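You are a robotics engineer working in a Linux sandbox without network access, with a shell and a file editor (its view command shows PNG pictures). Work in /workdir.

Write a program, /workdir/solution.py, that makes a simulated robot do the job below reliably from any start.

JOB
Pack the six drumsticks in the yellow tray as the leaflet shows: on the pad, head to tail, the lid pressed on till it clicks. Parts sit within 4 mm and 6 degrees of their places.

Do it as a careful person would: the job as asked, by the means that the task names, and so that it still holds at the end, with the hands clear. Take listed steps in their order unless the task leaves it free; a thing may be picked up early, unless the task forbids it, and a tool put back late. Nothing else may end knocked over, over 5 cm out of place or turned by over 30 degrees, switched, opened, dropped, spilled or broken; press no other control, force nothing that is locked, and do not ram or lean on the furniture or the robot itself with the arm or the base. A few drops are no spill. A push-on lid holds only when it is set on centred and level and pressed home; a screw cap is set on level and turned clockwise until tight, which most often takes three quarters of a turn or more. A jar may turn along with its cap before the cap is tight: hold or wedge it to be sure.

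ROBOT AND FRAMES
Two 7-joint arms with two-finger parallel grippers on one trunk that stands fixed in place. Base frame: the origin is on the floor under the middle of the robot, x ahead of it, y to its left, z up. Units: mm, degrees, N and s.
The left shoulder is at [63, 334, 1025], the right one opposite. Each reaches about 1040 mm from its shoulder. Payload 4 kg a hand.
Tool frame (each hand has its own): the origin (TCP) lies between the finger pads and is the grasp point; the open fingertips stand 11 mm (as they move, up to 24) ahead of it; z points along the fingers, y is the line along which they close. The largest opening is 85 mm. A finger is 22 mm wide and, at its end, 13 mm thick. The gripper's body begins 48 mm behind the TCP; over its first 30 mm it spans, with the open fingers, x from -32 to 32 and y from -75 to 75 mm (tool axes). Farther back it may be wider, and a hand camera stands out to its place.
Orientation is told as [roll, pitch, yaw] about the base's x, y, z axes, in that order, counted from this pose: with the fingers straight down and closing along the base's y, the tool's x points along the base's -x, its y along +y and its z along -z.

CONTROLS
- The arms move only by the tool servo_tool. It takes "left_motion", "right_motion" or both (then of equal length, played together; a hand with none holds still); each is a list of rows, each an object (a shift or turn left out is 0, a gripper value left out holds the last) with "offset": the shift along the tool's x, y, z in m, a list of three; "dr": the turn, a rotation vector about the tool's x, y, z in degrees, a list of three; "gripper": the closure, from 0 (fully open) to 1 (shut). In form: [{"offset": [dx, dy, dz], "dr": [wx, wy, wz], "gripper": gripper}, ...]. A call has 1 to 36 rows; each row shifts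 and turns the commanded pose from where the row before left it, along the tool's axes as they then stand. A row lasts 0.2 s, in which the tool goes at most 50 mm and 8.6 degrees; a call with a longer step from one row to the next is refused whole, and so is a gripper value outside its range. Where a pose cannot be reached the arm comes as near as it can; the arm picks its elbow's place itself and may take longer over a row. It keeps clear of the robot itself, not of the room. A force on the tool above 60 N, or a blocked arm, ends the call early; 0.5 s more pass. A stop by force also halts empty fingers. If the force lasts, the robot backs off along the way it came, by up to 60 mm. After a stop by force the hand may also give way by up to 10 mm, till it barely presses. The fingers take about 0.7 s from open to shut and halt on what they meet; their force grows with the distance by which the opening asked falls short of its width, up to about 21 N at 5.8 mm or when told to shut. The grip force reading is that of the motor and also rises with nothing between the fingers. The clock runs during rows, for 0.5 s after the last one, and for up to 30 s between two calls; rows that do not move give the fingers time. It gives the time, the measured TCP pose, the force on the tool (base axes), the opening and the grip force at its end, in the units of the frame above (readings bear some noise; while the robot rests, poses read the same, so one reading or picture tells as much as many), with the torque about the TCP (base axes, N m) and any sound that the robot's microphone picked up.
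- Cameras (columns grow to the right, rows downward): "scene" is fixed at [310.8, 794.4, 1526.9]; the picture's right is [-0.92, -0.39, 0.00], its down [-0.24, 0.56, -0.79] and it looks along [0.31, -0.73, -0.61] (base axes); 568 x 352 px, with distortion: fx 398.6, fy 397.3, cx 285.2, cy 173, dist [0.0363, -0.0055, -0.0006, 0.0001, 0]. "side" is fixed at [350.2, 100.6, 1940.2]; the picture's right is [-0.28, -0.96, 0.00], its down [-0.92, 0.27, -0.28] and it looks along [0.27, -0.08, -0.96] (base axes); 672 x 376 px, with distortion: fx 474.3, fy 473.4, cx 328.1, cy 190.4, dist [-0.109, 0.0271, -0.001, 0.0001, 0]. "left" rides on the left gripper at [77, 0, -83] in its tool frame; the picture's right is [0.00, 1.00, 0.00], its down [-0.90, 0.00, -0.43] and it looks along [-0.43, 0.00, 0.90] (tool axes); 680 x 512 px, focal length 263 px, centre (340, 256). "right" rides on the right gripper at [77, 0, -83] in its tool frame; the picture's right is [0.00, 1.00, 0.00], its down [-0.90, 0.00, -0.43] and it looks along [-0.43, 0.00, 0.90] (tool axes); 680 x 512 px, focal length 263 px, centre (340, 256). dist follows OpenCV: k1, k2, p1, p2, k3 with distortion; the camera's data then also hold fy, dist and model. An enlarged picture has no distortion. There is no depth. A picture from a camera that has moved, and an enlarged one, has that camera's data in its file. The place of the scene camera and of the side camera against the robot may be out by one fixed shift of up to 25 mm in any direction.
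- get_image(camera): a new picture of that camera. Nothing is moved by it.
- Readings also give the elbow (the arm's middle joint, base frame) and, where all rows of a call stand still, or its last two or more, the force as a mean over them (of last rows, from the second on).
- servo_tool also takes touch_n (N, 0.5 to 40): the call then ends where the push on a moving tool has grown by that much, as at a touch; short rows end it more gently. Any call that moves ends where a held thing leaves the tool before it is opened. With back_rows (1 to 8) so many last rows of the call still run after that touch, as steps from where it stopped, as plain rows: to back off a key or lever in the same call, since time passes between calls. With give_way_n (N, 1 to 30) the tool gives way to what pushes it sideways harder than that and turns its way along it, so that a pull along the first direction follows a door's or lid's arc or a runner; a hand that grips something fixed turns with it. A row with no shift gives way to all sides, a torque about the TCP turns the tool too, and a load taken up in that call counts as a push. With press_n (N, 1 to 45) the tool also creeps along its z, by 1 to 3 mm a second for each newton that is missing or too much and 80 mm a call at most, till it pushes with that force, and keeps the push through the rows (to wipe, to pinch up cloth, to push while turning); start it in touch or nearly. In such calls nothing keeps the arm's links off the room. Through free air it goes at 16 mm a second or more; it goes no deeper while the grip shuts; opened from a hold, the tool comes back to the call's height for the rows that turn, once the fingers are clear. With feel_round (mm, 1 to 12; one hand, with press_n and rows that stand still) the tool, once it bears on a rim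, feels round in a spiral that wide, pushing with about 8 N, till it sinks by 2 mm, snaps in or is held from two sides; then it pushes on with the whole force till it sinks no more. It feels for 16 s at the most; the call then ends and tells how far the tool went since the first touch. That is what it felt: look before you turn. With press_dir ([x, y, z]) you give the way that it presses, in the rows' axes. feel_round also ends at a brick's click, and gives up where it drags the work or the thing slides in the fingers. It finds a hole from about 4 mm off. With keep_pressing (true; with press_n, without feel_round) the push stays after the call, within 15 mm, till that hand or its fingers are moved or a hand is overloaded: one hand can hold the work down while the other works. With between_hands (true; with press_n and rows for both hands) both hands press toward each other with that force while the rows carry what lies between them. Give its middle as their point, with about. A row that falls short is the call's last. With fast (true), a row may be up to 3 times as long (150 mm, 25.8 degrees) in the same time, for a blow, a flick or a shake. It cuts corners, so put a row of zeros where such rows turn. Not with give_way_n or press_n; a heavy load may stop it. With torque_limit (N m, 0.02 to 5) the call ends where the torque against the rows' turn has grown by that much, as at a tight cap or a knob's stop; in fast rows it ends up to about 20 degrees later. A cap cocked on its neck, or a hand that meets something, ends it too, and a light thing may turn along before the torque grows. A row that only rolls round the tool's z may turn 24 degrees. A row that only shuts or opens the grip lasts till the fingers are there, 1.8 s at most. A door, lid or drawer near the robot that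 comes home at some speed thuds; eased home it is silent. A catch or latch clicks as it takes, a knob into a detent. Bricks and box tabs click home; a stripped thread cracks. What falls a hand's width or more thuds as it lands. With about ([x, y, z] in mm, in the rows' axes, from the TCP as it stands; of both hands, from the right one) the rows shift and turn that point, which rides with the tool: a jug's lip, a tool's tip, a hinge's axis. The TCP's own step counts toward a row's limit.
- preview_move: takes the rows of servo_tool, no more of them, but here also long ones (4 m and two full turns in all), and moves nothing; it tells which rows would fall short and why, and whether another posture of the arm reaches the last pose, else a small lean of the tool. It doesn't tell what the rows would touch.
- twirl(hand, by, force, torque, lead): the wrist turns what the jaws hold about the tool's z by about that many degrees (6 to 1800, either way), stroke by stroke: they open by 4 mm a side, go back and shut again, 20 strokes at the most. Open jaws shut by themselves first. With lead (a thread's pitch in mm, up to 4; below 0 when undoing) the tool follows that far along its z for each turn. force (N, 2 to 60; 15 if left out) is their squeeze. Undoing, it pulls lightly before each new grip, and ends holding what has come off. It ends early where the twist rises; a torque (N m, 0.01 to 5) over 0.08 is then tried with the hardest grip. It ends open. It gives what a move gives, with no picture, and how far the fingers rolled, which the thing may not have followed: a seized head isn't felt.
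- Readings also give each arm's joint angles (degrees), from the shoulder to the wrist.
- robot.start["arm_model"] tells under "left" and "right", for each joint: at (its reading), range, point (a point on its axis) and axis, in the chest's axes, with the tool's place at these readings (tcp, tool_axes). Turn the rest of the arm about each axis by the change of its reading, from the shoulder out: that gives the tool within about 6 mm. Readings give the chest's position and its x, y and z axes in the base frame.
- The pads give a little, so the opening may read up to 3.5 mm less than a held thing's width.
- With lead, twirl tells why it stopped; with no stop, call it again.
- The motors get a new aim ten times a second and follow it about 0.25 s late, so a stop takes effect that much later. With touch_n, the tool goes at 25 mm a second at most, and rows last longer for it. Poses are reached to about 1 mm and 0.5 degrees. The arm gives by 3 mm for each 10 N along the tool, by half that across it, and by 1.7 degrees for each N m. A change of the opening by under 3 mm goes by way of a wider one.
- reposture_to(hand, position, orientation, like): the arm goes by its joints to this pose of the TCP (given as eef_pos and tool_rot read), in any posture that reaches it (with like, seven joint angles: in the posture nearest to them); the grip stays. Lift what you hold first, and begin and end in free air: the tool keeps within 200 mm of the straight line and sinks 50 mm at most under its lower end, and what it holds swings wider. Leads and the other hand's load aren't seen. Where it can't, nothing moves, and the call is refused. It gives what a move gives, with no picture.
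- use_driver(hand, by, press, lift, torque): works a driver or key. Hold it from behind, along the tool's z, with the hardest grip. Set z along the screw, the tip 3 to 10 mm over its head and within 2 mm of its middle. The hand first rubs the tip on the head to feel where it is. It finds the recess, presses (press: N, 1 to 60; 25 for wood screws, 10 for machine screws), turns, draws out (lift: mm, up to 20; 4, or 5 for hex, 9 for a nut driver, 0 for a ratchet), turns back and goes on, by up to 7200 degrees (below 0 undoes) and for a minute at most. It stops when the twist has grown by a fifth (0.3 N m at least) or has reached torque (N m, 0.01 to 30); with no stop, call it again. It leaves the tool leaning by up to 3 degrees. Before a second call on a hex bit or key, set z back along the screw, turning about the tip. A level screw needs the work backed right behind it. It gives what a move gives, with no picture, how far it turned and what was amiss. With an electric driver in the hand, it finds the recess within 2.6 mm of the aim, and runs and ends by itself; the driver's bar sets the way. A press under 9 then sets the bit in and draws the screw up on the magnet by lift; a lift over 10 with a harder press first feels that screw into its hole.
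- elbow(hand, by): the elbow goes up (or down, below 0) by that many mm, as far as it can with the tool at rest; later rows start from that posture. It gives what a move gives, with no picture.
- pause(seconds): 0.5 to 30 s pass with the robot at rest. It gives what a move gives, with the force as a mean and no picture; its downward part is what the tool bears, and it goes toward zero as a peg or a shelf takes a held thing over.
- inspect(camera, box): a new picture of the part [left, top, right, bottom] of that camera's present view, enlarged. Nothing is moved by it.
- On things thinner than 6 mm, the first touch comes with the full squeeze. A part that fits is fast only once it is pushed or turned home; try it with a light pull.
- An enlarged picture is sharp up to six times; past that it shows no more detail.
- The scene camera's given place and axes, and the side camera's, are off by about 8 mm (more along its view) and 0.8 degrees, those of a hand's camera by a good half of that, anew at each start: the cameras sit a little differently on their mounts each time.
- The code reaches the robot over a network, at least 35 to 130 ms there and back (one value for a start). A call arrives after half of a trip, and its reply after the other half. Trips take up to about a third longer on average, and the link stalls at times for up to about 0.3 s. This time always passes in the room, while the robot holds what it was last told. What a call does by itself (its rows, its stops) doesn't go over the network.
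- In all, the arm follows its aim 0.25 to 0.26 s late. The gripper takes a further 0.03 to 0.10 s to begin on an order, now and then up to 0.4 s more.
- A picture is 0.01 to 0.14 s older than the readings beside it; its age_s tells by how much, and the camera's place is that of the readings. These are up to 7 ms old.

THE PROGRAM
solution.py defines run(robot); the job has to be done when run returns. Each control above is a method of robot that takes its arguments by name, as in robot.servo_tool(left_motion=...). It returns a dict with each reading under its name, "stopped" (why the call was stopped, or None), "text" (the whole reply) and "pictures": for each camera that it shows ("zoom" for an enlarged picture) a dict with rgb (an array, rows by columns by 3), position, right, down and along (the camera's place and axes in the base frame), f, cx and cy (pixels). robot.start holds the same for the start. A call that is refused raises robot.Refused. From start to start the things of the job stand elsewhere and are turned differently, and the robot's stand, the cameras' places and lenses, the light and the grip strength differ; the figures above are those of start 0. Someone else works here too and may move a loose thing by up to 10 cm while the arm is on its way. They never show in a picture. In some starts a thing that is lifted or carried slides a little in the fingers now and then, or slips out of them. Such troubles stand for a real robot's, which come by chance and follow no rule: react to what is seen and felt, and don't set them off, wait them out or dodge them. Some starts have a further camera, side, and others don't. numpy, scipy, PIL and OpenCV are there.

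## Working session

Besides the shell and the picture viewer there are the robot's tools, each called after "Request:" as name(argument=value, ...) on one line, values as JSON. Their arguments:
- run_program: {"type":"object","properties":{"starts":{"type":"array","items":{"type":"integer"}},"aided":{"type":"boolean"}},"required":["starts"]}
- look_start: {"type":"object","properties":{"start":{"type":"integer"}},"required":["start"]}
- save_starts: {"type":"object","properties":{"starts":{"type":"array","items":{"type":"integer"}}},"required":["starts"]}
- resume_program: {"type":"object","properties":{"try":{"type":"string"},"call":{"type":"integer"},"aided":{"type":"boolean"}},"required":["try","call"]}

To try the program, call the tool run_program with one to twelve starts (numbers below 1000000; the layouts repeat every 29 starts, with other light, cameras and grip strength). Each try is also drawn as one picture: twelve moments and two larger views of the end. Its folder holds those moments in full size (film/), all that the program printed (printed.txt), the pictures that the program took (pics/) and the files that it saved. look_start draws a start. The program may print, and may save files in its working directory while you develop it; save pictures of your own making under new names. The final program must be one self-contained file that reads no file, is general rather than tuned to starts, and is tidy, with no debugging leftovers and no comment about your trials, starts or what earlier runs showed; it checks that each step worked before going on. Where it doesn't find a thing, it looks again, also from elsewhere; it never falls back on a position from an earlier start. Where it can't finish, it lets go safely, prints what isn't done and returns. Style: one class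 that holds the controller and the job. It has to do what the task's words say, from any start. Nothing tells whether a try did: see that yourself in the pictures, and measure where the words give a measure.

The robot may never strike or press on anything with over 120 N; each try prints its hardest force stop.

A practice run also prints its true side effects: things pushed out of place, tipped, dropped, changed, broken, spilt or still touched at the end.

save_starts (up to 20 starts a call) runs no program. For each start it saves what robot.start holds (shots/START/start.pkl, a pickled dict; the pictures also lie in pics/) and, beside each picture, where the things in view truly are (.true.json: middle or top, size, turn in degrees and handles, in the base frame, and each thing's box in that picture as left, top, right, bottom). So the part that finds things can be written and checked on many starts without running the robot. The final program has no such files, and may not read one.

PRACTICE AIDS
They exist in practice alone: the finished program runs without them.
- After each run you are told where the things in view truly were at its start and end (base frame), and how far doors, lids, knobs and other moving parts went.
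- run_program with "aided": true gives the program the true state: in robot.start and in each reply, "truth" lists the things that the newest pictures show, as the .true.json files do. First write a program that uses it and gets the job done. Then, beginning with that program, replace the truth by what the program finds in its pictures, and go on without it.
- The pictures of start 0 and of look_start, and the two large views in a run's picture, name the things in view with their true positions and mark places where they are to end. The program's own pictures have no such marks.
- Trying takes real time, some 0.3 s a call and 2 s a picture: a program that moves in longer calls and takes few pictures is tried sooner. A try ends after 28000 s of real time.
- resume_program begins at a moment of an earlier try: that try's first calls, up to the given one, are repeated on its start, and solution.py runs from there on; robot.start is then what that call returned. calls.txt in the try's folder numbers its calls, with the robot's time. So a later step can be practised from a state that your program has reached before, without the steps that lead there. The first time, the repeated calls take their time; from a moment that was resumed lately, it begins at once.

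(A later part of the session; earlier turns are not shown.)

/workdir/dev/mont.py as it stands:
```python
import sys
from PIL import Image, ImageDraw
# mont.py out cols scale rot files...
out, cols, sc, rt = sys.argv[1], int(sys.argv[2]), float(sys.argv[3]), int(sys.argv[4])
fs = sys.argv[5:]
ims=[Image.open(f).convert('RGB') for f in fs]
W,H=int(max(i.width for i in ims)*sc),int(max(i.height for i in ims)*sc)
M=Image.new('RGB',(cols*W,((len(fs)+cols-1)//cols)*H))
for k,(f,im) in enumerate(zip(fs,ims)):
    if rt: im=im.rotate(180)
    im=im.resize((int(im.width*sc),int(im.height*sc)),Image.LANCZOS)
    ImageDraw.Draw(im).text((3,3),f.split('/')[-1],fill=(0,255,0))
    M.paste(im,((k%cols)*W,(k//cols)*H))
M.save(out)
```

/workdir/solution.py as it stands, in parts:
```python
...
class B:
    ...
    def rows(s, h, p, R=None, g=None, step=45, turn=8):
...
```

Request:
run_program(starts=[0])

```text
start 0: the program ran to its end; ended at 39 s after 30 calls; force stops 0; side effects: none; picture: runs/006_start0/film.png
truly, at the start (base frame, mm): yellow meat tray middle [617.0, 26.0, 855.0], turned -38.0 degrees; white soaker pad middle [554.0, 358.0, 859.0], turned -88.0 degrees; chicken drumstick middle [576.0, -207.0, 862.0], turned 7.0 degrees; chicken drumstick middle [574.0, -295.0, 862.0], turned -12.0 degrees; chicken drumstick middle [578.0, -382.0, 862.0], turned 176.0 degrees; chicken drumstick middle [710.0, -209.0, 862.0], turned -174.0 degrees; chicken drumstick middle [708.0, -297.0, 862.0], turned 9.0 degrees; chicken drumstick middle [709.0, -384.0, 862.0], turned -6.0 degrees; clear pack lid middle [689.0, 363.0, 867.0], turned -88.0 degrees; steel chicken tray middle [642.0, -295.0, 846.0], turned -90.0 degrees
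truly, at the end (base frame, mm): yellow meat tray middle [617.0, 26.0, 855.0], turned -38.0 degrees; white soaker pad middle [554.0, 358.0, 859.0], turned -88.0 degrees; chicken drumstick middle [576.0, -207.0, 862.0], turned 7.0 degrees; chicken drumstick middle [574.0, -295.0, 862.0], turned -12.0 degrees; chicken drumstick middle [578.0, -382.0, 862.0], turned 176.0 degrees; chicken drumstick middle [710.0, -209.0, 862.0], turned -174.0 degrees; chicken drumstick middle [708.0, -297.0, 862.0], turned 9.0 degrees; chicken drumstick middle [709.0, -384.0, 862.0], turned -6.0 degrees; clear pack lid middle [689.0, 363.0, 867.0], turned -88.0 degrees; steel chicken tray middle [642.0, -295.0, 846.0], turned -90.0 degrees; blue parts tray middle [639.0, 361.0, 849.0], turned -88.0 degrees; drumstick pack leaflet middle [882.0, -10.0, 973.0], turned -90.0 degrees
-0.05, -0.04, 0.01] w 85.5 0.1 J [13.8, 51.6, -21.9, 46.4, 17.3, 84.5, 10.5] stop None t 17.9 []
right to [ 650 -100  950] -> [649.4, -101.2, 949.6] [0.2, -0.1, -139.8] F [-1.0, 0.7, -0.2] T [-0.02, 0.01, 0.01] w 85.5 0.0 J [13.5, 51.4, -22.0, 46.8, 17.3, 84.3, 10.7] stop None t 18.7 []
time: 18.7
left_eef_pos: [362.1, 101.8, 1139.2]
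left_tool_rot: [0.0, 0.0, 0.0]
left_ft_force: [-0.5, -0.4, 0.4]
left_torque: [-0.01, 0.0, 0.01]
left_gripper_width: 85.3
left_grip_force: 0.1
left_joint angles: [36.5, 8.8, -0.4, 79.7, 0.0, 91.5, 143.1]
left_elbow: [116.8, 296.6, 1439.7]
right_eef_pos: [649.4, -101.2, 949.6]
right_tool_rot: [0.2, -0.1, -139.8]
right_ft_force: [-1.0, 0.7, -0.2]
right_torque: [-0.02, 0.01, 0.01]
right_gripper_width: 85.5
right_grip_force: 0.0
right_joint angles: [13.5, 51.4, -22.0, 46.8, 17.3, 84.3, 10.7]
right_elbow: [379.4, -258.4, 1289.3]
right joints allow a turn about the tool's z of: [200.0, -180.0]
chest position: [0.1, -0.1, 1024.8]
chest axes: [[1.0, 0.0, 0.0], [0.0, 1.0, 0.0], [0.0, 0.0, 1.0]]
right to [ 500 -100 1100] -> [501.5, -101.0, 1101.3] [0.4, 0.3, -90.3] F [0.3, -0.2, -0.3] T [0.01, 0.04, 0.01] w 85.5 0.0 J [8.0, 29.5, -36.5, 62.5, 17.1, 92.5, 49.8] stop None t 20.8 []
left to [ 500  260 1100] -> [500.6, 259.9, 1099.0] [0.1, 0.2, 90.2] F [0.5, 0.1, 0.2] T [-0.01, -0.02, 0.0] w 85.3 0.1 J [21.2, 18.4, 18.3, 75.1, -5.9, 87.4, 86.3] stop None t 23.8 []
left to [ 500  260 1100] -> [499.9, 260.6, 1100.1] [-0.3, 0.2, 179.8] F [-0.3, -0.6, -0.3] T [0.01, -0.03, 0.03] w 85.3 0.0 J [33.9, 19.7, 37.4, 75.7, -11.6, 88.2, 2.3] stop None t 26.8 []
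left to [ 500  260 1100] -> [499.8, 260.5, 1101.2] [0.1, 0.1, -90.1] F [-0.4, 0.3, -0.3] T [0.01, 0.01, 0.04] w 85.3 0.0 J [44.8, 23.5, 56.9, 75.8, -19.4, 90.7, -80.3] stop None t 29.8 []
left to [ 500  100 1110] -> [499.0, 99.5, 1110.2] [0.3, -60.2, -90.3] F [-0.7, -0.5, -0.7] T [-0.03, -0.01, -0.01] w 85.3 0.0 J [23.0, 26.0, 40.9, 96.6, -71.9, 95.3, -56.3] stop None t 32.2 []
right to None -> [501.8, -100.5, 1101.2] [0.2, 0.3, -90.4] F [-0.7, 0.1, -0.1] T [0.03, 0.02, 0.0] w 85.5 0.0 J [8.1, 29.7, -36.4, 62.2, 17.0, 92.7, 49.7] stop None t 33.8 []
right to None -> [501.8, -100.5, 1101.2] [0.2, 0.3, -90.4] F [0.0, 0.3, 0.1] T [-0.01, -0.01, -0.03] w 47.2 0.0 J [8.1, 29.7, -36.4, 62.2, 17.0, 92.7, 49.7] stop None t 36.1 []
right to None -> [501.8, -100.5, 1101.2] [0.2, 0.3, -90.4] F [-0.2, 0.0, -0.5] T [0.01, 0.01, 0.01] w 0.0 16.3 J [8.1, 29.6, -36.4, 62.2, 17.0, 92.7, 49.7] stop None t 38.3 []
```

```bash
cd /workdir; D=$(ls -d runs/*|tail -1); cat $D/printed.txt | cut -c1-330; python3 dev/mont.py view/a.png 2 1.3 1 $(ls $D/pics/*.png | tail -4)
```

```text
every row is in reach ['stopped', 'text', 'every row is in reach', 'pictures'] 0.44458723068237305
right hand would fall short: row 3 (row 3: joint 6, 7 at its end (1 is at the shoulder); short by 44.0 mm and 11.0 degrees; another posture of the arm reaches the last pose) ['stopped', 'text', 'right hand would fall short', 'pictures'] 0.949270486831665
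right hand would fall short: row 3 (row 3: joint 4 at its end (1 is at the shoulder); short by 149.0 mm and 0.0 degrees; no clear posture reaches the last pose from here) ['stopped', 'text', 'right hand would fall short', 'pictures'] 1.6704387664794922
right to [ 600 -200  950] -> [600.7, -199.2, 951.4] [0.1, 0.2, -39.8] F [-0.3, -0.1, -0.6] T [-0.01, -0.01, 0.02] w 85.5 0.1 J [-8.6, 45.5, -46.2, 69.0, 31.5, 77.9, 105.2] stop None t 3.1 []
right to None -> [600.7, -199.2, 951.3] [0.1, 0.2, -39.8] F [0.7, -0.4, 0.9] T [0.01, 0.01, 0.04] w 85.5 0.1 J [-8.6, 45.5, -46.2, 69.0, 31.5, 77.9, 105.2] stop None t 4.2 []
right to None -> [600.7, -199.2, 951.3] [0.1, 0.2, -39.8] F [0.0, 0.0, -0.6] T [-0.02, 0.0, -0.01] w 85.5 0.0 J [-8.6, 45.5, -46.2, 69.0, 31.5, 77.9, 105.2] stop None t 5.3 []
right to None -> [600.8, -199.2, 950.3] [0.1, 0.2, -39.8] F [-0.3, 0.0, 1.0] T [0.01, 0.0, 0.01] w 85.5 0.1 J [-8.6, 45.5, -46.2, 69.1, 31.6, 77.7, 105.2] stop None t 6.9 []
right to [ 600 -200  950] -> [599.9, -199.5, 950.0] [-0.1, -0.2, -40.3] F [0.1, 0.0, -0.2] T [0.01, -0.03, 0.03] w 85.5 0.1 J [-8.4, 45.2, -45.9, 69.6, 31.8, 77.5, 104.4] stop None t 7.8 []
right to [ 600 -200  950] -> [599.2, -200.8, 949.8] [0.1, 0.2, -39.8] F [-1.0, -0.7, -1.4] T [-0.01, -0.04, -0.01] w 85.5 0.0 J [-9.0, 45.3, -46.3, 69.7, 31.5, 77.4, 105.2] stop None t 8.6 []
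right to [ 600 -200  950] -> [600.1, -200.2, 949.6] [-0.1, -0.2, -39.8] F [1.2, -1.2, 0.1] T [-0.01, 0.05, -0.03] w 85.5 0.0 J [-8.5, 45.3, -46.0, 69.6, 31.8, 77.5, 104.9] stop None t 9.4 []
right to None -> [599.9, -199.7, 949.7] [-0.1, -0.2, -39.8] F [0.7, -0.2, 0.1] T [0.02, 0.01, -0.03] w 85.5 0.1 J [-8.4, 45.3, -46.0, 69.6, 31.8, 77.5, 104.9] stop None t 10.2 []
right to None -> [599.9, -199.8, 949.7] [-0.1, -0.2, -39.8] F [0.8, -0.5, 0.0] T [-0.01, 0.01, -0.02] w 85.5 0.2 J [-8.4, 45.3, -46.0, 69.6, 31.8, 77.5, 104.9] stop None t 11.0 []
right to None -> [598.9, -200.2, 949.6] [-0.1, -0.2, -39.8] F [0.6, -0.3, -0.3] T [0.0, -0.01, 0.0] w 85.5 0.0 J [-8.6, 45.1, -46.0, 69.9, 31.8, 77.4, 104.8] stop None t 11.8 []
right to None -> [597.5, -199.5, 950.0] [-0.1, -0.2, -39.8] F [0.0, 0.8, -0.2] T [0.04, -0.03, 0.05] w 85.5 0.1 J [-8.6, 45.0, -46.1, 70.1, 31.8, 77.3, 104.7] stop None t 12.7 []
right to [ 650 -100  950] -> [651.9, -99.3, 949.1] [-0.3, 0.0, -140.3] F [-0.9, -0.3, -1.2] T [0.0, -0.04, 0.02] w 85.5 0.1 J [13.5, 52.0, -22.1, 45.6, 17.0, 84.8, 10.5] stop None t 16.0 []
right to None -> [652.1, -99.5, 949.3] [-0.3, 0.0, -140.3] F [-0.1, 0.3, 0.2] T [-0.01, 0.02, 0.04] w 85.5 0.1 J [13.5, 52.1, -22.1, 45.5, 17.0, 84.9, 10.6] stop None t 17.1 []
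right to [ 650 -100  950] -> [649.7, -98.8, 950.1] [0.2, -0.1, -139.9] F [-0.2, 0.7, 0.4] T [-0.05, -0.04, 0.01] w 85.5 0.1 J [13.8, 51.6, -21.9, 46.4, 17.3, 84.5, 10.5] stop None t 17.9 []
right to [ 650 -100  950] -> [649.4, -101.2, 949.6] [0.2, -0.1, -139.8] F [-1.0, 0.7, -0.2] T [-0.02, 0.01, 0.01] w 85.5 0.0 J [13.5, 51.4, -22.0, 46.8, 17.3, 84.3, 10.7] stop None t 18.7 []
time: 18.7
left_eef_pos: [362.1, 101.8, 1139.2]
left_tool_rot: [0.0, 0.0, 0.0]
left_ft_force: [-0.5, -0.4, 0.4]
left_torque: [-0.01, 0.0, 0.01]
left_gripper_width: 85.3
left_grip_force: 0.1
left_joint angles: [36.5, 8.8, -0.4, 79.7, 0.0, 91.5, 143.1]
left_elbow: [116.8, 296.6, 1439.7]
right_eef_pos: [649.4, -101.2, 949.6]
right_tool_rot: [0.2, -0.1, -139.8]
right_ft_force: [-1.0, 0.7, -0.2]
right_torque: [-0.02, 0.01, 0.01]
right_gripper_width: 85.5
right_grip_force: 0.0
right_joint angles: [13.5, 51.4, -22.0, 46.8, 17.3, 84.3, 10.7]
right_elbow: [379.4, -258.4, 1289.3]
right joints allow a turn about the tool's z of: [200.0, -180.0]
chest position: [0.1, -0.1, 1024.8]
chest axes: [[1.0, 0.0, 0.0], [0.0, 1.0, 0.0], [0.0, 0.0, 1.0]]
right to [ 500 -100 1100] -> [501.5, -101.0, 1101.3] [0.4, 0.3, -90.3] F [0.3, -0.2, -0.3] T [0.01, 0.04, 0.01] w 85.5 0.0 J [8.0, 29.5, -36.5, 62.5, 17.1, 92.5, 49.8] stop None t 20.8 []
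left to [ 500  260 1100] -> [500.6, 259.9, 1099.0] [0.1, 0.2, 90.2] F [0.5, 0.1, 0.2] T [-0.01, -0.02, 0.0] w 85.3 0.1 J [21.2, 18.4, 18.3, 75.1, -5.9, 87.4, 86.3] stop None t 23.8 []
left to [ 500  260 1100] -> [499.9, 260.6, 1100.1] [-0.3, 0.2, 179.8] F [-0.3, -0.6, -0.3] T [0.01, -0.03, 0.03] w 85.3 0.0 J [33.9, 19.7, 37.4, 75.7, -11.6, 88.2, 2.3] stop None t 26.8 []
left to [ 500  260 1100] -> [499.8, 260.5, 1101.2] [0.1, 0.1, -90.1] F [-0.4, 0.3, -0.3] T [0.01, 0.01, 0.04] w 85.3 0.0 J [44.8, 23.5, 56.9, 75.8, -19.4, 90.7, -80.3] stop None t 29.8 []
left to [ 500  100 1110] -> [499.0, 99.5, 1110.2] [0.3, -60.2, -90.3] F [-0.7, -0.5, -0.7] T [-0.03, -0.01, -0.01] w 85.3 0.0 J [23.0, 26.0, 40.9, 96.6, -71.9, 95.3, -56.3] stop None t 32.2 []
right to None -> [501.8, -100.5, 1101.2] [0.2, 0.3, -90.4] F [-0.7, 0.1, -0.1] T [0.03, 0.02, 0.0] w 85.5 0.0 J [8.1, 29.7, -36.4, 62.2, 17.0, 92.7, 49.7] stop None t 33.8 []
right to None -> [501.8, -100.5, 1101.2] [0.2, 0.3, -90.4] F [0.0, 0.3, 0.1] T [-0.01, -0.01, -0.03] w 47.2 0.0 J [8.1, 29.7, -36.4, 62.2, 17.0, 92.7, 49.7] stop None t 36.1 []
right to None -> [501.8, -100.5, 1101.2] [0.2, 0.3, -90.4] F [-0.2, 0.0, -0.5] T [0.01, 0.01, 0.01] w 0.0 16.3 J [8.1, 29.6, -36.4, 62.2, 17.0, 92.7, 49.7] stop None t 38.3 []
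```

View /workdir/view/a.png

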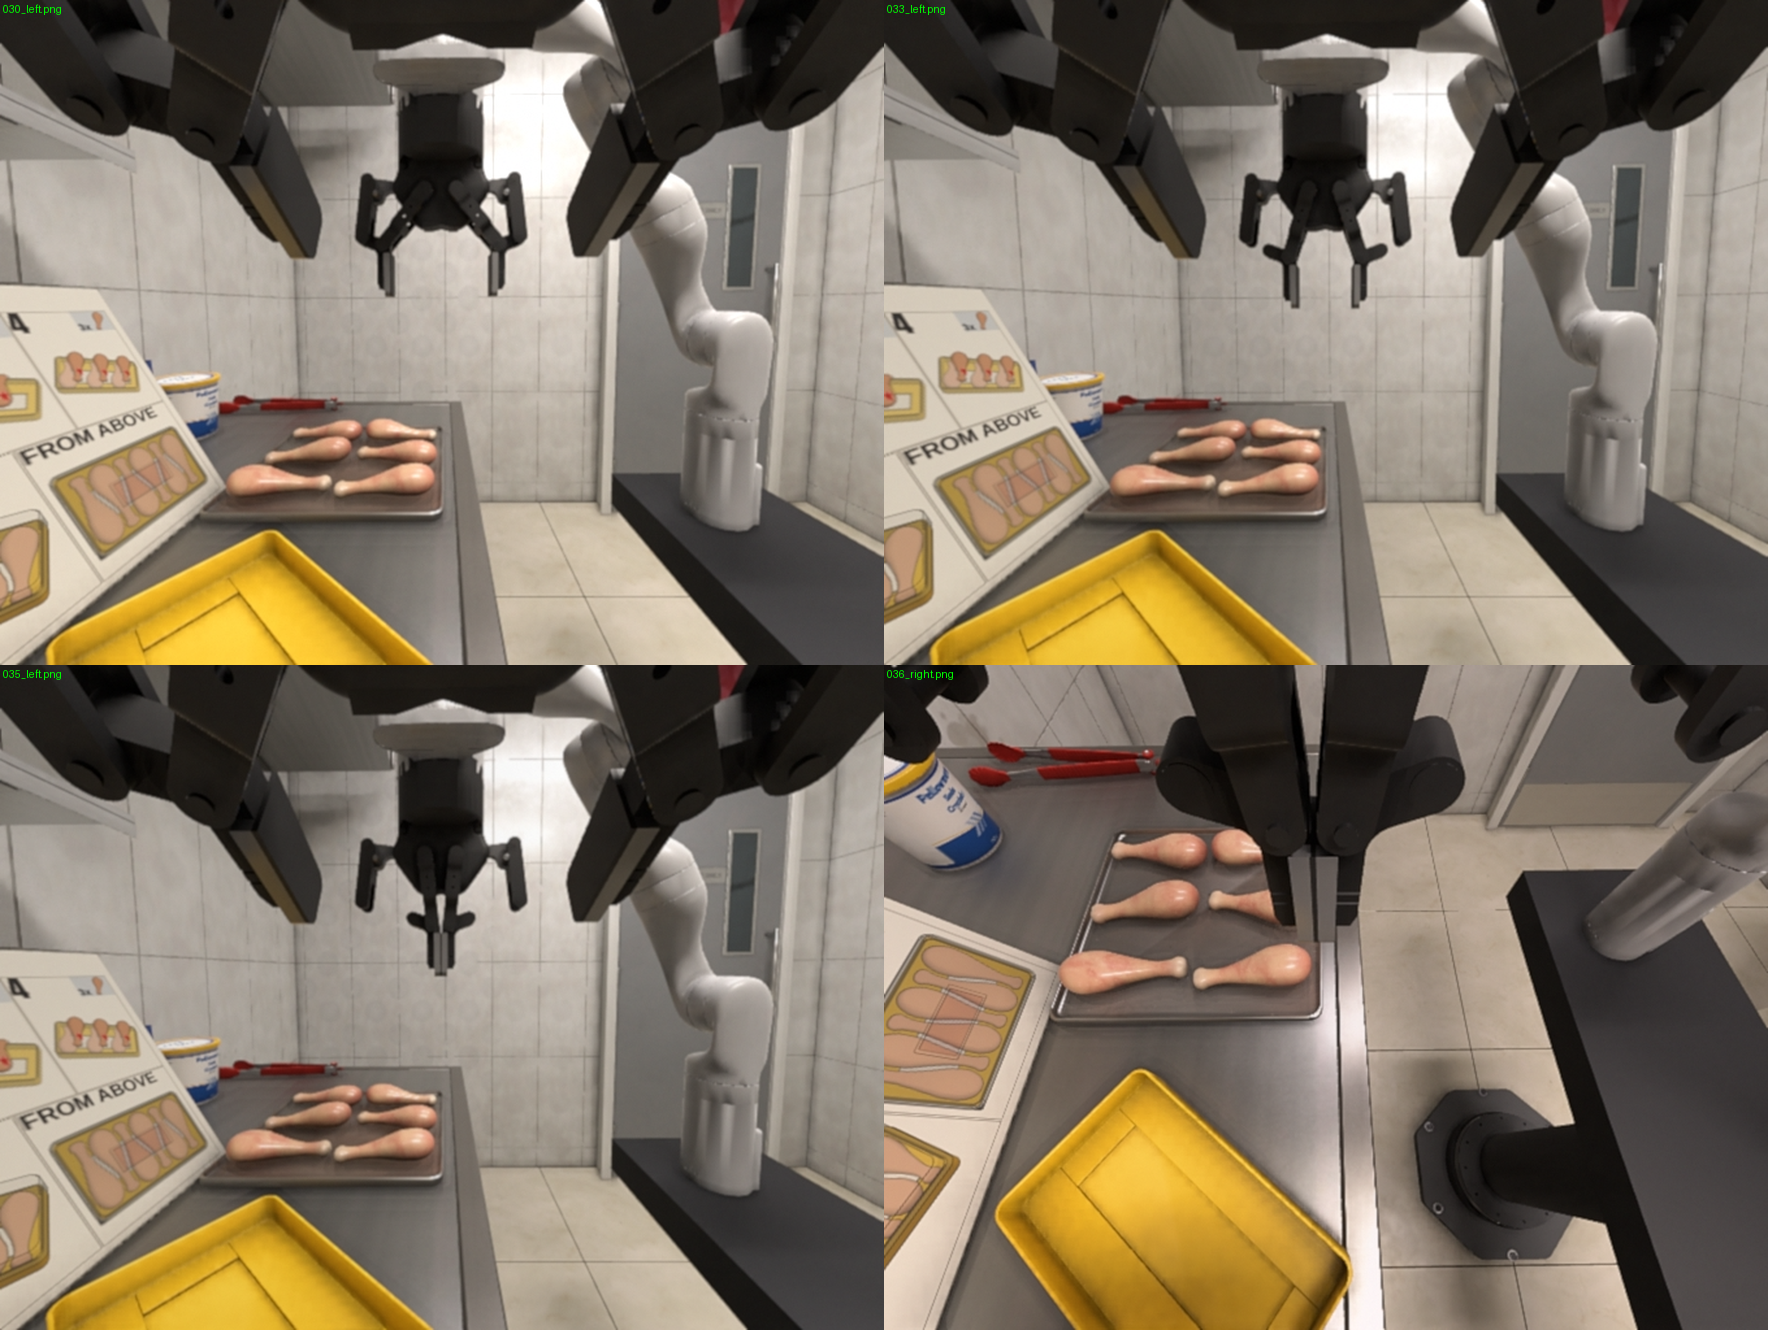

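```bash
cd /workdir; cat > dev/truth.py <<'EOF'
import json, glob, numpy as np
def layout(i):
    T={}
    for f in sorted(glob.glob(f'/workdir/shots/{i%29}/pics/*.true.json')):
        for t in json.load(open(f))['things']: T[(t['name'],tuple(t['centre']))]=t
    g=lambda n:[t for t in T.values() if t['name']==n]
    return dict(tray=g('yellow meat tray')[0],pad=g('white soaker pad')[0],lid=g('clear pack lid')[0],legs=g('chicken drumstick'))
EOF
cat > dev/reachstat.py <<'EOF'
import numpy as np
from truth import layout
from scipy.optimize import linear_sum_assignment
S={'l':np.array([60,330,1025.]),'r':np.array([60,-330,1025.])}
def ok(h,c,yaw,gx,z,pit,rol):
    a=np.radians(yaw); ex=np.array([np.cos(a),np.sin(a),0]); ey=np.array([-ex[1],ex[0],0])
    zt=np.array([0,0,-1.])+np.tan(np.radians(pit))*ex+np.tan(np.radians(rol))*ey; zt/=np.linalg.norm(zt)
    p=np.array([c[0],c[1],z])+gx*ex
    W=p-zt*(309.5+17)
    return np.linalg.norm(W-S[h])<726
G=sorted([(abs(p)+2.5*abs(r),p,r) for p in range(-35,36,5) for r in range(-15,16,5)])
for i in range(29):
    L=layout(i); t=L['tray']; a=np.radians(t['yaw']); ex=np.array([np.cos(a),np.sin(a)])
    slots=[(np.array(t['centre'][:2])+ex*(k-2.5)*36.6,t['yaw']+(90 if k%2==0 else -90)) for k in range(6)]
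    C=np.full((6,6),99.);A={}
    for j,d in enumerate(L['legs']):
        for k,(c,y) in enumerate(slots):
            for cost,p,r in G:
                hs=[h for h in 'rl' if ok(h,d['centre'],d['yaw'],-30,862+60,p,r) and ok(h,c,y,-30,862+60,p,r)]
                if hs: C[j,k]=cost;A[j,k]=(hs[0],p,r);break
    jj,kk=linear_sum_assignment(C**2)
    best=lambda c,y,gx,z:next(((h,p,r) for cost,p,r in G for h in 'rl' if ok(h,c,y,gx,z,p,r)),None)
    print(i,t['centre'][:2],t['yaw'],[A.get((j,k),'RELAY') for j,k in zip(jj,kk)])
    print('     pick',max(abs(b[1])+abs(b[2]) for b in [best(d['centre'],d['yaw'],-30,922) for d in L['legs']]),'place',[b for b in [best(c,y,-30,922) for c,y in slots] if b[1] or b[2]],'lid',next(((p,r) for cost,p,r in G if ok('l',L['lid']['centre'],L['lid']['yaw'],0,925,p,r) and any(ok('l',t['centre'],t['yaw']+f,0,945,p,r) for f in (0,180))),None))
EOF
cd dev; python3 reachstat.py | tr -d "'" | sed 's/, /,/g'
```

```text
0 [617.0,26.0] -38.0 [(r,0,0),(r,0,0),(r,0,0),(r,-5,0),(r,0,0),(r,-10,0)]
     pick 5 place [(r,-10,0)] lid (0,0)
1 [630.0,102.0] 119.0 [(r,0,0),(l,5,0),(r,0,0),(r,-10,0),(r,5,0),(r,-10,0)]
     pick 5 place [(l,-5,0)] lid (0,0)
2 [718.0,96.0] 85.0 [(l,10,0),(r,-25,0),(r,-35,-5),(r,-15,0),(r,20,0),(r,10,0)]
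     pick 15 place [(r,-15,0),(l,-10,0),(l,-5,0)] lid (0,5)
3 [631.0,29.0] 134.0 [(r,0,0),(r,0,0),(r,0,0),(r,-5,0),(r,-5,0),(r,-10,0)]
     pick 5 place [(r,-10,0)] lid (0,0)
4 [573.0,-17.0] -91.0 [(r,0,0),(r,0,0),(r,0,0),(r,-5,0),(r,0,0),(r,0,0)]
     pick 5 place [] lid (0,0)
5 [576.0,8.0] 99.0 [(r,0,0),(r,0,0),(r,0,0),(r,-5,0),(r,0,0),(r,0,0)]
     pick 5 place [] lid (0,0)
6 [591.0,130.0] 168.0 [(l,0,0),(l,5,0),(r,0,0),(r,0,0),(l,-5,0),(r,-5,0)]
     pick 0 place [] lid (0,0)
7 [596.0,95.0] -2.0 [(l,0,0),(r,0,0),(r,0,0),(r,-10,0),(r,0,0),(r,10,0)]
     pick 10 place [] lid (0,0)
8 [656.0,5.0] 3.0 [(l,25,0),(r,0,0),(r,0,0),(r,-15,0),(r,15,0),(r,0,0)]
     pick 15 place [(r,15,0),(l,25,0)] lid (0,0)
9 [631.0,15.0] 19.0 [(l,15,0),(r,0,0),(r,0,0),(r,-5,0),(r,0,-5),(r,0,0)]
     pick 5 place [(l,-10,0),(l,5,0)] lid (0,0)
10 [615.0,46.0] -149.0 [(l,5,0),(r,0,0),(r,0,0),(r,-5,0),(r,0,0),(r,0,-10)]
     pick 5 place [] lid (0,0)
11 [622.0,31.0] 1.0 [(l,10,0),(r,0,0),(r,0,0),(r,-5,0),(r,5,0),(r,0,0)]
     pick 5 place [(l,-5,0),(l,10,0)] lid (0,0)
12 [607.0,62.0] -172.0 [(l,5,0),(r,0,0),(r,0,0),(r,-5,0),(r,0,0),(r,10,0)]
     pick 5 place [] lid (0,0)
13 [675.0,-9.0] 28.0 [(l,25,0),(r,0,0),(r,-5,-10),(r,-10,0),(r,0,0),(r,0,5)]
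     pick 10 place [(l,-15,0),(l,10,0)] lid (-10,0)
14 [638.0,6.0] -171.0 [(l,30,0),(r,0,0),(r,0,0),(r,-5,0),(r,0,-5),(r,0,0)]
     pick 0 place [(l,10,0),(l,-10,0)] lid (0,0)
15 [633.0,12.0] -128.0 [(l,15,0),(r,0,0),(r,0,0),(r,-20,0),(r,0,0),(r,0,0)]
     pick 0 place [(l,-5,0)] lid (0,0)
16 [641.0,58.0] -74.0 [(r,-10,0),(r,-5,0),(r,5,0),(r,-15,0),(r,0,0),(r,0,0)]
     pick 15 place [(r,-5,0)] lid (0,0)
17 [569.0,5.0] -87.0 [(r,0,0),(r,0,0),(r,0,0),(r,0,0),(r,0,0),(r,0,0)]
     pick 0 place [] lid (0,0)
18 [641.0,125.0] -117.0 [(l,0,0),(l,5,0),(r,0,0),(r,-20,0),(r,0,0),(r,0,10)]
     pick 5 place [] lid (0,0)
19 [632.0,32.0] 2.0 [(l,0,0),(l,15,0),(r,0,0),(r,-5,0),(r,10,0),(r,0,0)]
     pick 5 place [(l,-10,0),(l,0,5)] lid (0,0)
20 [681.0,9.0] 24.0 [(l,25,0),(r,0,0),(r,0,10),(r,-10,0),(r,0,0),(r,0,-15)]
     pick 10 place [(l,-20,0),(l,15,0)] lid (-5,0)
21 [625.0,-40.0] 19.0 [(r,0,0),(r,0,0),(r,0,0),(r,0,0),(r,0,0),(r,0,10)]
     pick 0 place [(l,10,0)] lid (0,0)
22 [643.0,27.0] -79.0 [(r,0,0),(r,0,0),(r,-5,0),(r,-10,0),(r,0,0),(r,5,0)]
     pick 10 place [(r,-5,0)] lid (0,0)
23 [627.0,216.0] -12.0 [(l,0,0),(l,0,0),(r,-20,0),(l,-20,0),(r,15,0),(r,5,0)]
     pick 10 place [] lid (0,0)
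24 [639.0,57.0] -70.0 [(l,5,0),(r,0,0),(r,0,0),(r,-5,0),(r,5,0),(r,-10,0)]
     pick 5 place [(r,-5,0)] lid (0,0)
25 [621.0,82.0] 23.0 [(l,0,-5),(l,15,0),(r,0,0),(r,-5,5),(r,0,0),(r,0,0)]
     pick 5 place [] lid (0,0)
26 [667.0,170.0] 152.0 [(l,0,0),(l,5,0),(r,-20,0),(l,-30,0),(r,15,0),(r,10,0)]
     pick 20 place [(l,-5,5)] lid (-10,0)
27 [608.0,53.0] -4.0 [(l,15,0),(r,0,0),(r,0,0),(r,-5,0),(r,5,0),(r,0,0)]
     pick 5 place [] lid (0,0)
28 [687.0,142.0] -179.0 [(l,20,5),(l,20,0),(r,5,0),(r,-20,0),(l,-15,0),(r,20,0)]
     pick 15 place [(l,0,10),(l,0,-5)] lid (0,0)
```

```bash
cd /workdir; cat > dev/base.py <<'EOF'
import numpy as np, cv2, pickle, time
from scipy.spatial.transform import Rotation as Rot
DOWN = np.diag([-1.0, 1.0, -1.0])
inv = np.linalg.inv
def frame(p=(0, 0, 0), R=None):
    T = np.eye(4); T[:3, 3] = p
    if R is not None: T[:3, :3] = R
    return T
def turn(v): return Rot.from_rotvec(np.asarray(v, float), degrees=True).as_matrix()
def flat(x, y, z, yaw): return frame((x, y, z), turn((0, 0, yaw)))
def wrap(a): return (a + 180) % 360 - 180
def axes(yaw, lean=(0, 0)): return turn((lean[0], lean[1], 0)) @ turn((0, 0, yaw)) @ DOWN
def yaw_and_lean(R):
    side = np.cross([0, 0, -1.0], R[:, 2])
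    lean = side * np.degrees(np.arctan2(np.linalg.norm(side), -R[2, 2])) / max(np.linalg.norm(side), 1e-12)
    M = turn(-lean) @ R @ DOWN
    return np.degrees(np.arctan2(M[1, 0], M[0, 0])), lean[:2]
def pitched(yaw, pitch): return turn((0,0,yaw)) @ turn((0,pitch,0)) @ DOWN
def raised(T, dz): return frame((0,0,dz)) @ T
def tip(w): return np.sqrt(57.1**2 - (w/2-5)**2) - 32
class B:
    def __init__(s, robot):
        s.r = robot; s.st = robot.start; s.shots = []
        s.S = {'left': np.array([60, 330, 1025.]), 'right': np.array([60, -330, 1025.])}
        s.truth = robot.start.get('truth')
    def tool(s, h): return frame(s.st[h+'_eef_pos'], Rot.from_euler('xyz', s.st[h+'_tool_rot'], degrees=True).as_matrix() @ DOWN)
    def posture(s, h, T):
        z = T[:3, 2]; d = T[:3, 3] - 309.5*z - s.S[h]; n = np.linalg.norm(d); u = d/n
        up = np.array([0, 0, 1.0]) - u[2]*u; up /= np.linalg.norm(up)
        c = min((n*n + 314.3**2 - 420.8**2)/(2*n*314.3), 1)
        fore = c*u - np.sqrt(1-c*c)*up
        hinge = np.cross(fore, z)
        j7 = np.degrees(np.arctan2(hinge @ T[:3, 0], -hinge @ T[:3, 1]))
        return n, np.degrees(np.arccos(fore @ z)), j7 * (1 if h == 'left' else -1), np.degrees(np.arctan2(u[1], u[0]))
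    def reach(s, h, T):
        n, j6, j7, _ = s.posture(h, T)
        return n < 727 and 35 < j6 < 113 and abs(j7) < 168
    def path(s, h, A, Bp, step=40, j7=None):
        ya, la = yaw_and_lean(A[:3, :3]); yb, lb = yaw_and_lean(Bp[:3, :3])
        pa, pb = s.posture(h, A), s.posture(h, Bp)
        j7 = s.st[h+'_joint angles'][6]
        want = (pb[3]-pa[3]) + (pb[2]-j7) * (-1 if h == 'left' else 1)
        dy = want + wrap(yb - ya - want)
        if abs(wrap(yb-ya)) < 10 and np.linalg.norm(A[:3,3]-Bp[:3,3]) < 150: dy = wrap(yb-ya)
        n = int(np.ceil(max(1e-3, np.linalg.norm(Bp[:3, 3]-A[:3, 3])/step, np.hypot(dy, np.linalg.norm(lb-la))/8.0)))
        w = np.ones(n) if n < 3 else np.r_[0.5, np.ones(n-1), 0.5]
        return [frame(A[:3, 3] + t*(Bp[:3, 3]-A[:3, 3]), axes(ya + t*dy, la + t*(lb-la))) for t in np.cumsum(w)/w.sum()]
    def go(s, h, T, g=None, step=40, quiet=False, **kw):
        A = s.tool(h); rows = []
        for P in s.path(h, A, T, step):
            D = inv(A) @ P; A = P
            rows.append({'offset': (D[:3, 3]/1000).tolist(), 'dr': Rot.from_matrix(D[:3, :3]).as_rotvec(degrees=True).tolist()})
            if g is not None: rows[-1]['gripper'] = g
        while rows:
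            s.st = s.r.servo_tool(**{h+'_motion': rows[:36]}, **kw); rows = rows[36:]
            if s.st['stopped']: break
        if not quiet: s.say(h, T)
        return s.st
    def fine(s, h, T):
        for i in range(4):
            s.go(h, T, quiet=True)
            if np.linalg.norm(s.tool(h)[:3,3]-T[:3,3]) < 0.8: break
        s.say(h, T)
    def say(s, h, T=None):
        t = s.st
        print(h[0], t[h+'_eef_pos'], t[h+'_tool_rot'], 'err', None if T is None else np.round(s.tool(h)[:3,3]-T[:3,3],1), 'F', t[h+'_ft_force'], 'w', t[h+'_gripper_width'], t[h+'_grip_force'], 'J567', t[h+'_joint angles'][4:], np.round(s.posture(h, s.tool(h))[:3]), t['stopped'] or '', {k: v for k, v in t.items() if 'sound' in k or 'hear' in k} or '', 't', t['time'])
    def grip(s, h, w, n=1):
        s.st = s.r.servo_tool(**{h+'_motion': [{'gripper': float(np.clip((85.3-w)/84.7, 0, 1))}]*n}); s.say(h); return s.st
    def pic(s, h, P=None, k=1, tag=''):
        if P is None: o = s.r.get_image(camera=h)
        else:
            C = s.tool(h) @ CAM; d = (inv(C) @ np.r_[P, 1])[:3]
            u = np.array([340, 256]) + 262.6*d[:2]/d[2]; w = np.array([340, 256])/k
            u = np.clip(u, w, np.array([680, 512]) - w)
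            o = s.r.inspect(camera=h, box=[int(round(v)) for v in (*(u-w), *(u+w))])
        p = dict(list(o['pictures'].values())[0]); p.update(tool=s.tool(h), hand=h, tag=tag, truth=o.get('truth'), width=s.st[h+'_gripper_width'])
        s.truth = o.get('truth')
        s.shots.append(p); return p
    def things(s, n): return [t for t in s.truth if t['name'] == n]
    def save(s): pickle.dump(s.shots, open('shots.pkl', 'wb'))
_a = np.radians(25.47)
CAM = frame((77, 0, -83), np.array([[0, 1, 0], [-np.cos(_a), 0, -np.sin(_a)], [-np.sin(_a), 0, np.cos(_a)]]).T)
def view(b, h, P, yaw, pitch, dist, ahead=10):
    """tool pose whose camera sees P at dist, `ahead` degrees from the tool's z toward the fingers"""
    R = pitched(yaw, pitch); a = np.radians(ahead)
    return frame(np.array(P) - R @ (CAM[:3, 3] + dist*np.array([-np.sin(a), 0, np.cos(a)])), R)
EOF
cat dev/base.py > solution.py; cat >> solution.py <<'EOF'
def run(robot):
    b = B(robot); t0=time.time()
    tray = np.array([617, 26, 870.])
    b.go('right', frame((400,-400,1100), axes(-90)))
    for yaw, pit, d in ((-10, -10, 230), (52, 0, 210), (142, 0, 230), (232, 0, 210), (142, 20, 200), (142,-15,300)):
        T = view(b, 'left', tray, yaw, pit, d)
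        if not b.reach('left', T): print('skip', yaw, pit, b.posture('left', T)); continue
        b.go('left', T); b.pic('left', tag='tray'); b.pic('left', tray, 1.6, 'trayz')
    print('real', time.time()-t0, b.st['time'])
    for nm, P in (('pad', (554,358,861)), ('lid', (689,363,891))):
        for yaw, pit, d in ((90,0,200),(180,0,200),(270,0,200)):
            T = view(b, 'left', P, yaw, pit, d, 20)
            if not b.reach('left', T): print('skip', yaw, pit, b.posture('left', T)); continue
            b.go('left', T); b.pic('left', P, 1.6, nm)
    b.go('left', frame((400,400,1100), axes(180)))
    for yaw, pit, d in ((-10, -20, 230), (-128, 0, 210), (-218, 0, 230), (-308, 0, 210), (-160, 20, 200), (-160,10,300), (-60,-15,220)):
        T = view(b, 'right', tray, yaw, pit, d)
        if not b.reach('right', T): print('skip', yaw, pit, b.posture('right', T)); continue
        b.go('right', T); b.pic('right', tray, 1.6, 'trayz')
    P = (576,-207,858)
    for yaw, pit, d, ah in ((-173,0,190,5), (-83,0,190,5), (-263,0,190,5), (-263,-35,190,30), (-83,-30,190,30), (-10,-25,190,30), (-180,-10,170,30)):
        T = view(b, 'right', P, yaw, pit, d, ah)
        if not b.reach('right', T) or T[2,3] < 905: print('skip', yaw, pit, T[2,3], b.posture('right', T)); continue
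        b.go('right', raised(b.tool('right'), 30), quiet=True); b.go('right', raised(T, 30), quiet=True)
        b.go('right', T); b.pic('right', P, 2.4, 'leg')
    print('real', time.time()-t0, b.st['time'])
    b.save()
    def touch(x, y, z, w, yaw=-128):
        b.go('right', raised(b.tool('right'), 50), quiet=True)
        b.go('right', frame((x,y,z+60), axes(yaw)), g=(85.3-w)/85.3, quiet=True)
        b.fine('right', frame((x,y,z+tip(w)+8), axes(yaw)))
        b.go('right', frame((x,y,z+tip(w)-10), axes(yaw)), step=1, touch_n=2.5)
        print('   surface', b.st['right_eef_pos'][2]-tip(w))
    for w in (85, 56, 46, 0): touch(560,-110,840,w, -90)
    touch(617,26,845,0)
    touch(617-45*np.sin(np.radians(38)),26-45*np.cos(np.radians(38)),847,0,-38)
    print(b.st['text'])
EOF
```

```text
(no output)
```

Request:
run_program(starts=[0], aided=true)

```text
start 0: the program ran to its end; ended at 211 s after 109 calls; force stops 0; side effects: none; picture: runs/007_start0/film.png
truly, at the start (base frame, mm): yellow meat tray middle [617.0, 26.0, 855.0], turned -38.0 degrees; white soaker pad middle [554.0, 358.0, 859.0], turned -88.0 degrees; chicken drumstick middle [576.0, -207.0, 862.0], turned 7.0 degrees; chicken drumstick middle [574.0, -295.0, 862.0], turned -12.0 degrees; chicken drumstick middle [578.0, -382.0, 862.0], turned 176.0 degrees; chicken drumstick middle [710.0, -209.0, 862.0], turned -174.0 degrees; chicken drumstick middle [708.0, -297.0, 862.0], turned 9.0 degrees; chicken drumstick middle [709.0, -384.0, 862.0], turned -6.0 degrees; clear pack lid middle [689.0, 363.0, 867.0], turned -88.0 degrees; steel chicken tray middle [642.0, -295.0, 846.0], turned -90.0 degrees
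truly, at the end (base frame, mm): yellow meat tray middle [613.0, 22.0, 855.0], turned -37.0 degrees; white soaker pad middle [554.0, 358.0, 859.0], turned -88.0 degrees; chicken drumstick middle [576.0, -207.0, 862.0], turned 7.0 degrees; chicken drumstick middle [574.0, -295.0, 862.0], turned -12.0 degrees; chicken drumstick middle [578.0, -382.0, 862.0], turned 176.0 degrees; chicken drumstick middle [710.0, -209.0, 862.0], turned -174.0 degrees; chicken drumstick middle [708.0, -297.0, 862.0], turned 9.0 degrees; chicken drumstick middle [709.0, -384.0, 862.0], turned -6.0 degrees; clear pack lid middle [689.0, 363.0, 867.0], turned -88.0 degrees; steel chicken tray middle [642.0, -295.0, 846.0], turned -90.0 degrees; drumstick pack leaflet middle [882.0, -10.0, 973.0], turned -90.0 degrees; blue parts tray middle [639.0, 361.0, 849.0], turned -88.0 degrees
.4, -109.8, 870.4] [0.5, 0.0, -90.0] err [-0.6  0.2  0.2] F [-0.2, -0.4, -0.6] w 46.2 0.0 J567 [54.4, 76.3, 28.5] [565.  58. -66.]   t 168.5
r [560.3, -109.2, 861.6] [0.0, -0.1, -90.0] err [0.3 0.8 9.4] F [-0.1, -0.8, 0.5] w 46.2 0.0 J567 [54.5, 76.0, 28.6] [566.  58. -66.] stopped in row 12 (right hand): the force on the tool changed by as much as was asked; the commanded pose now lies on the row's line, as far along as the tool got  t 171.5
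   surface 839.4113480514601
r [560.4, -109.8, 873.3] [0.2, -0.1, -90.0] err [0.4 0.2 0.4] F [-0.6, 0.4, 0.5] w 0.2 15.6 J567 [53.8, 77.0, 29.1] [568.  59. -66.]   t 175.6
r [560.3, -110.0, 864.0] [0.1, -0.1, -90.1] err [0.3 0.  9.1] F [-0.5, 0.4, 1.0] w 0.2 15.9 J567 [54.2, 75.9, 28.8] [566.  58. -66.] stopped in row 13 (right hand): the force on the tool changed by as much as was asked; the commanded pose now lies on the row's line, as far along as the tool got  t 178.9
   surface 839.1193354469201
r [617.8, 26.3, 878.9] [0.2, 0.4, -128.4] err [0.8 0.3 1. ] F [0.2, -1.3, -0.6] w 0.2 15.3 J567 [49.1, 86.0, -0.7] [679.  77. -19.]   t 185.0
r [617.7, 26.8, 868.2] [0.1, 0.4, -127.9] err [0.7 0.8 8.3] F [-0.8, 0.1, 0.3] w 0.2 15.6 J567 [49.1, 84.8, -0.5] [677.  76. -20.] stopped in row 14 (right hand): the force on the tool changed by as much as was asked; the commanded pose now lies on the row's line, as far along as the tool got  t 188.5
   surface 843.3193354469201
r [589.9, -1.5, 904.3] [0.1, -0.5, 2.2] err [ 0.6  8.  24.4] F [-0.1, -0.3, 0.4] w 0.2 15.7 J567 [-90.4, 111.7, -175.2] [ 649.   74. -150.]   t 200.8
r [554.1, 0.3, 872.4] [0.0, -2.1, -3.5] err [-35.2   9.8  10.5] F [-0.3, -0.5, 0.2] w 0.2 16.1 J567 [-89.9, 109.8, -175.3] [ 606.   63. -141.]   t 211.3
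   surface 847.5193354469201
time: 211.3
left_eef_pos: [400.9, 402.6, 1101.9]
left_tool_rot: [0.1, 0.0, 179.8]
left_ft_force: [0.7, 0.6, -0.4]
left_torque: [-0.03, -0.02, -0.02]
left_gripper_width: 85.3
left_grip_force: 0.1
left_joint angles: [51.9, 9.2, 76.0, 92.7, -9.1, 85.1, 24.8]
left_elbow: [115.4, 280.4, 1438.8]
right_eef_pos: [554.1, 0.3, 872.4]
right_tool_rot: [0.0, -2.1, -3.5]
right_ft_force: [-0.3, -0.5, 0.2]
right_torque: [-0.01, 0.04, 0.0]
right_gripper_width: 0.2
right_grip_force: 16.1
right_joint angles: [64.7, 83.0, 110.8, 71.5, -89.9, 109.8, -175.3]
right_elbow: [251.9, 41.8, 1071.6]
right joints allow a turn about the tool's z of: [0.0, -350.0]
chest position: [0.1, -0.1, 1024.8]
chest axes: [[1.0, 0.0, 0.0], [0.0, 1.0, 0.0], [0.0, 0.0, 1.0]]
```

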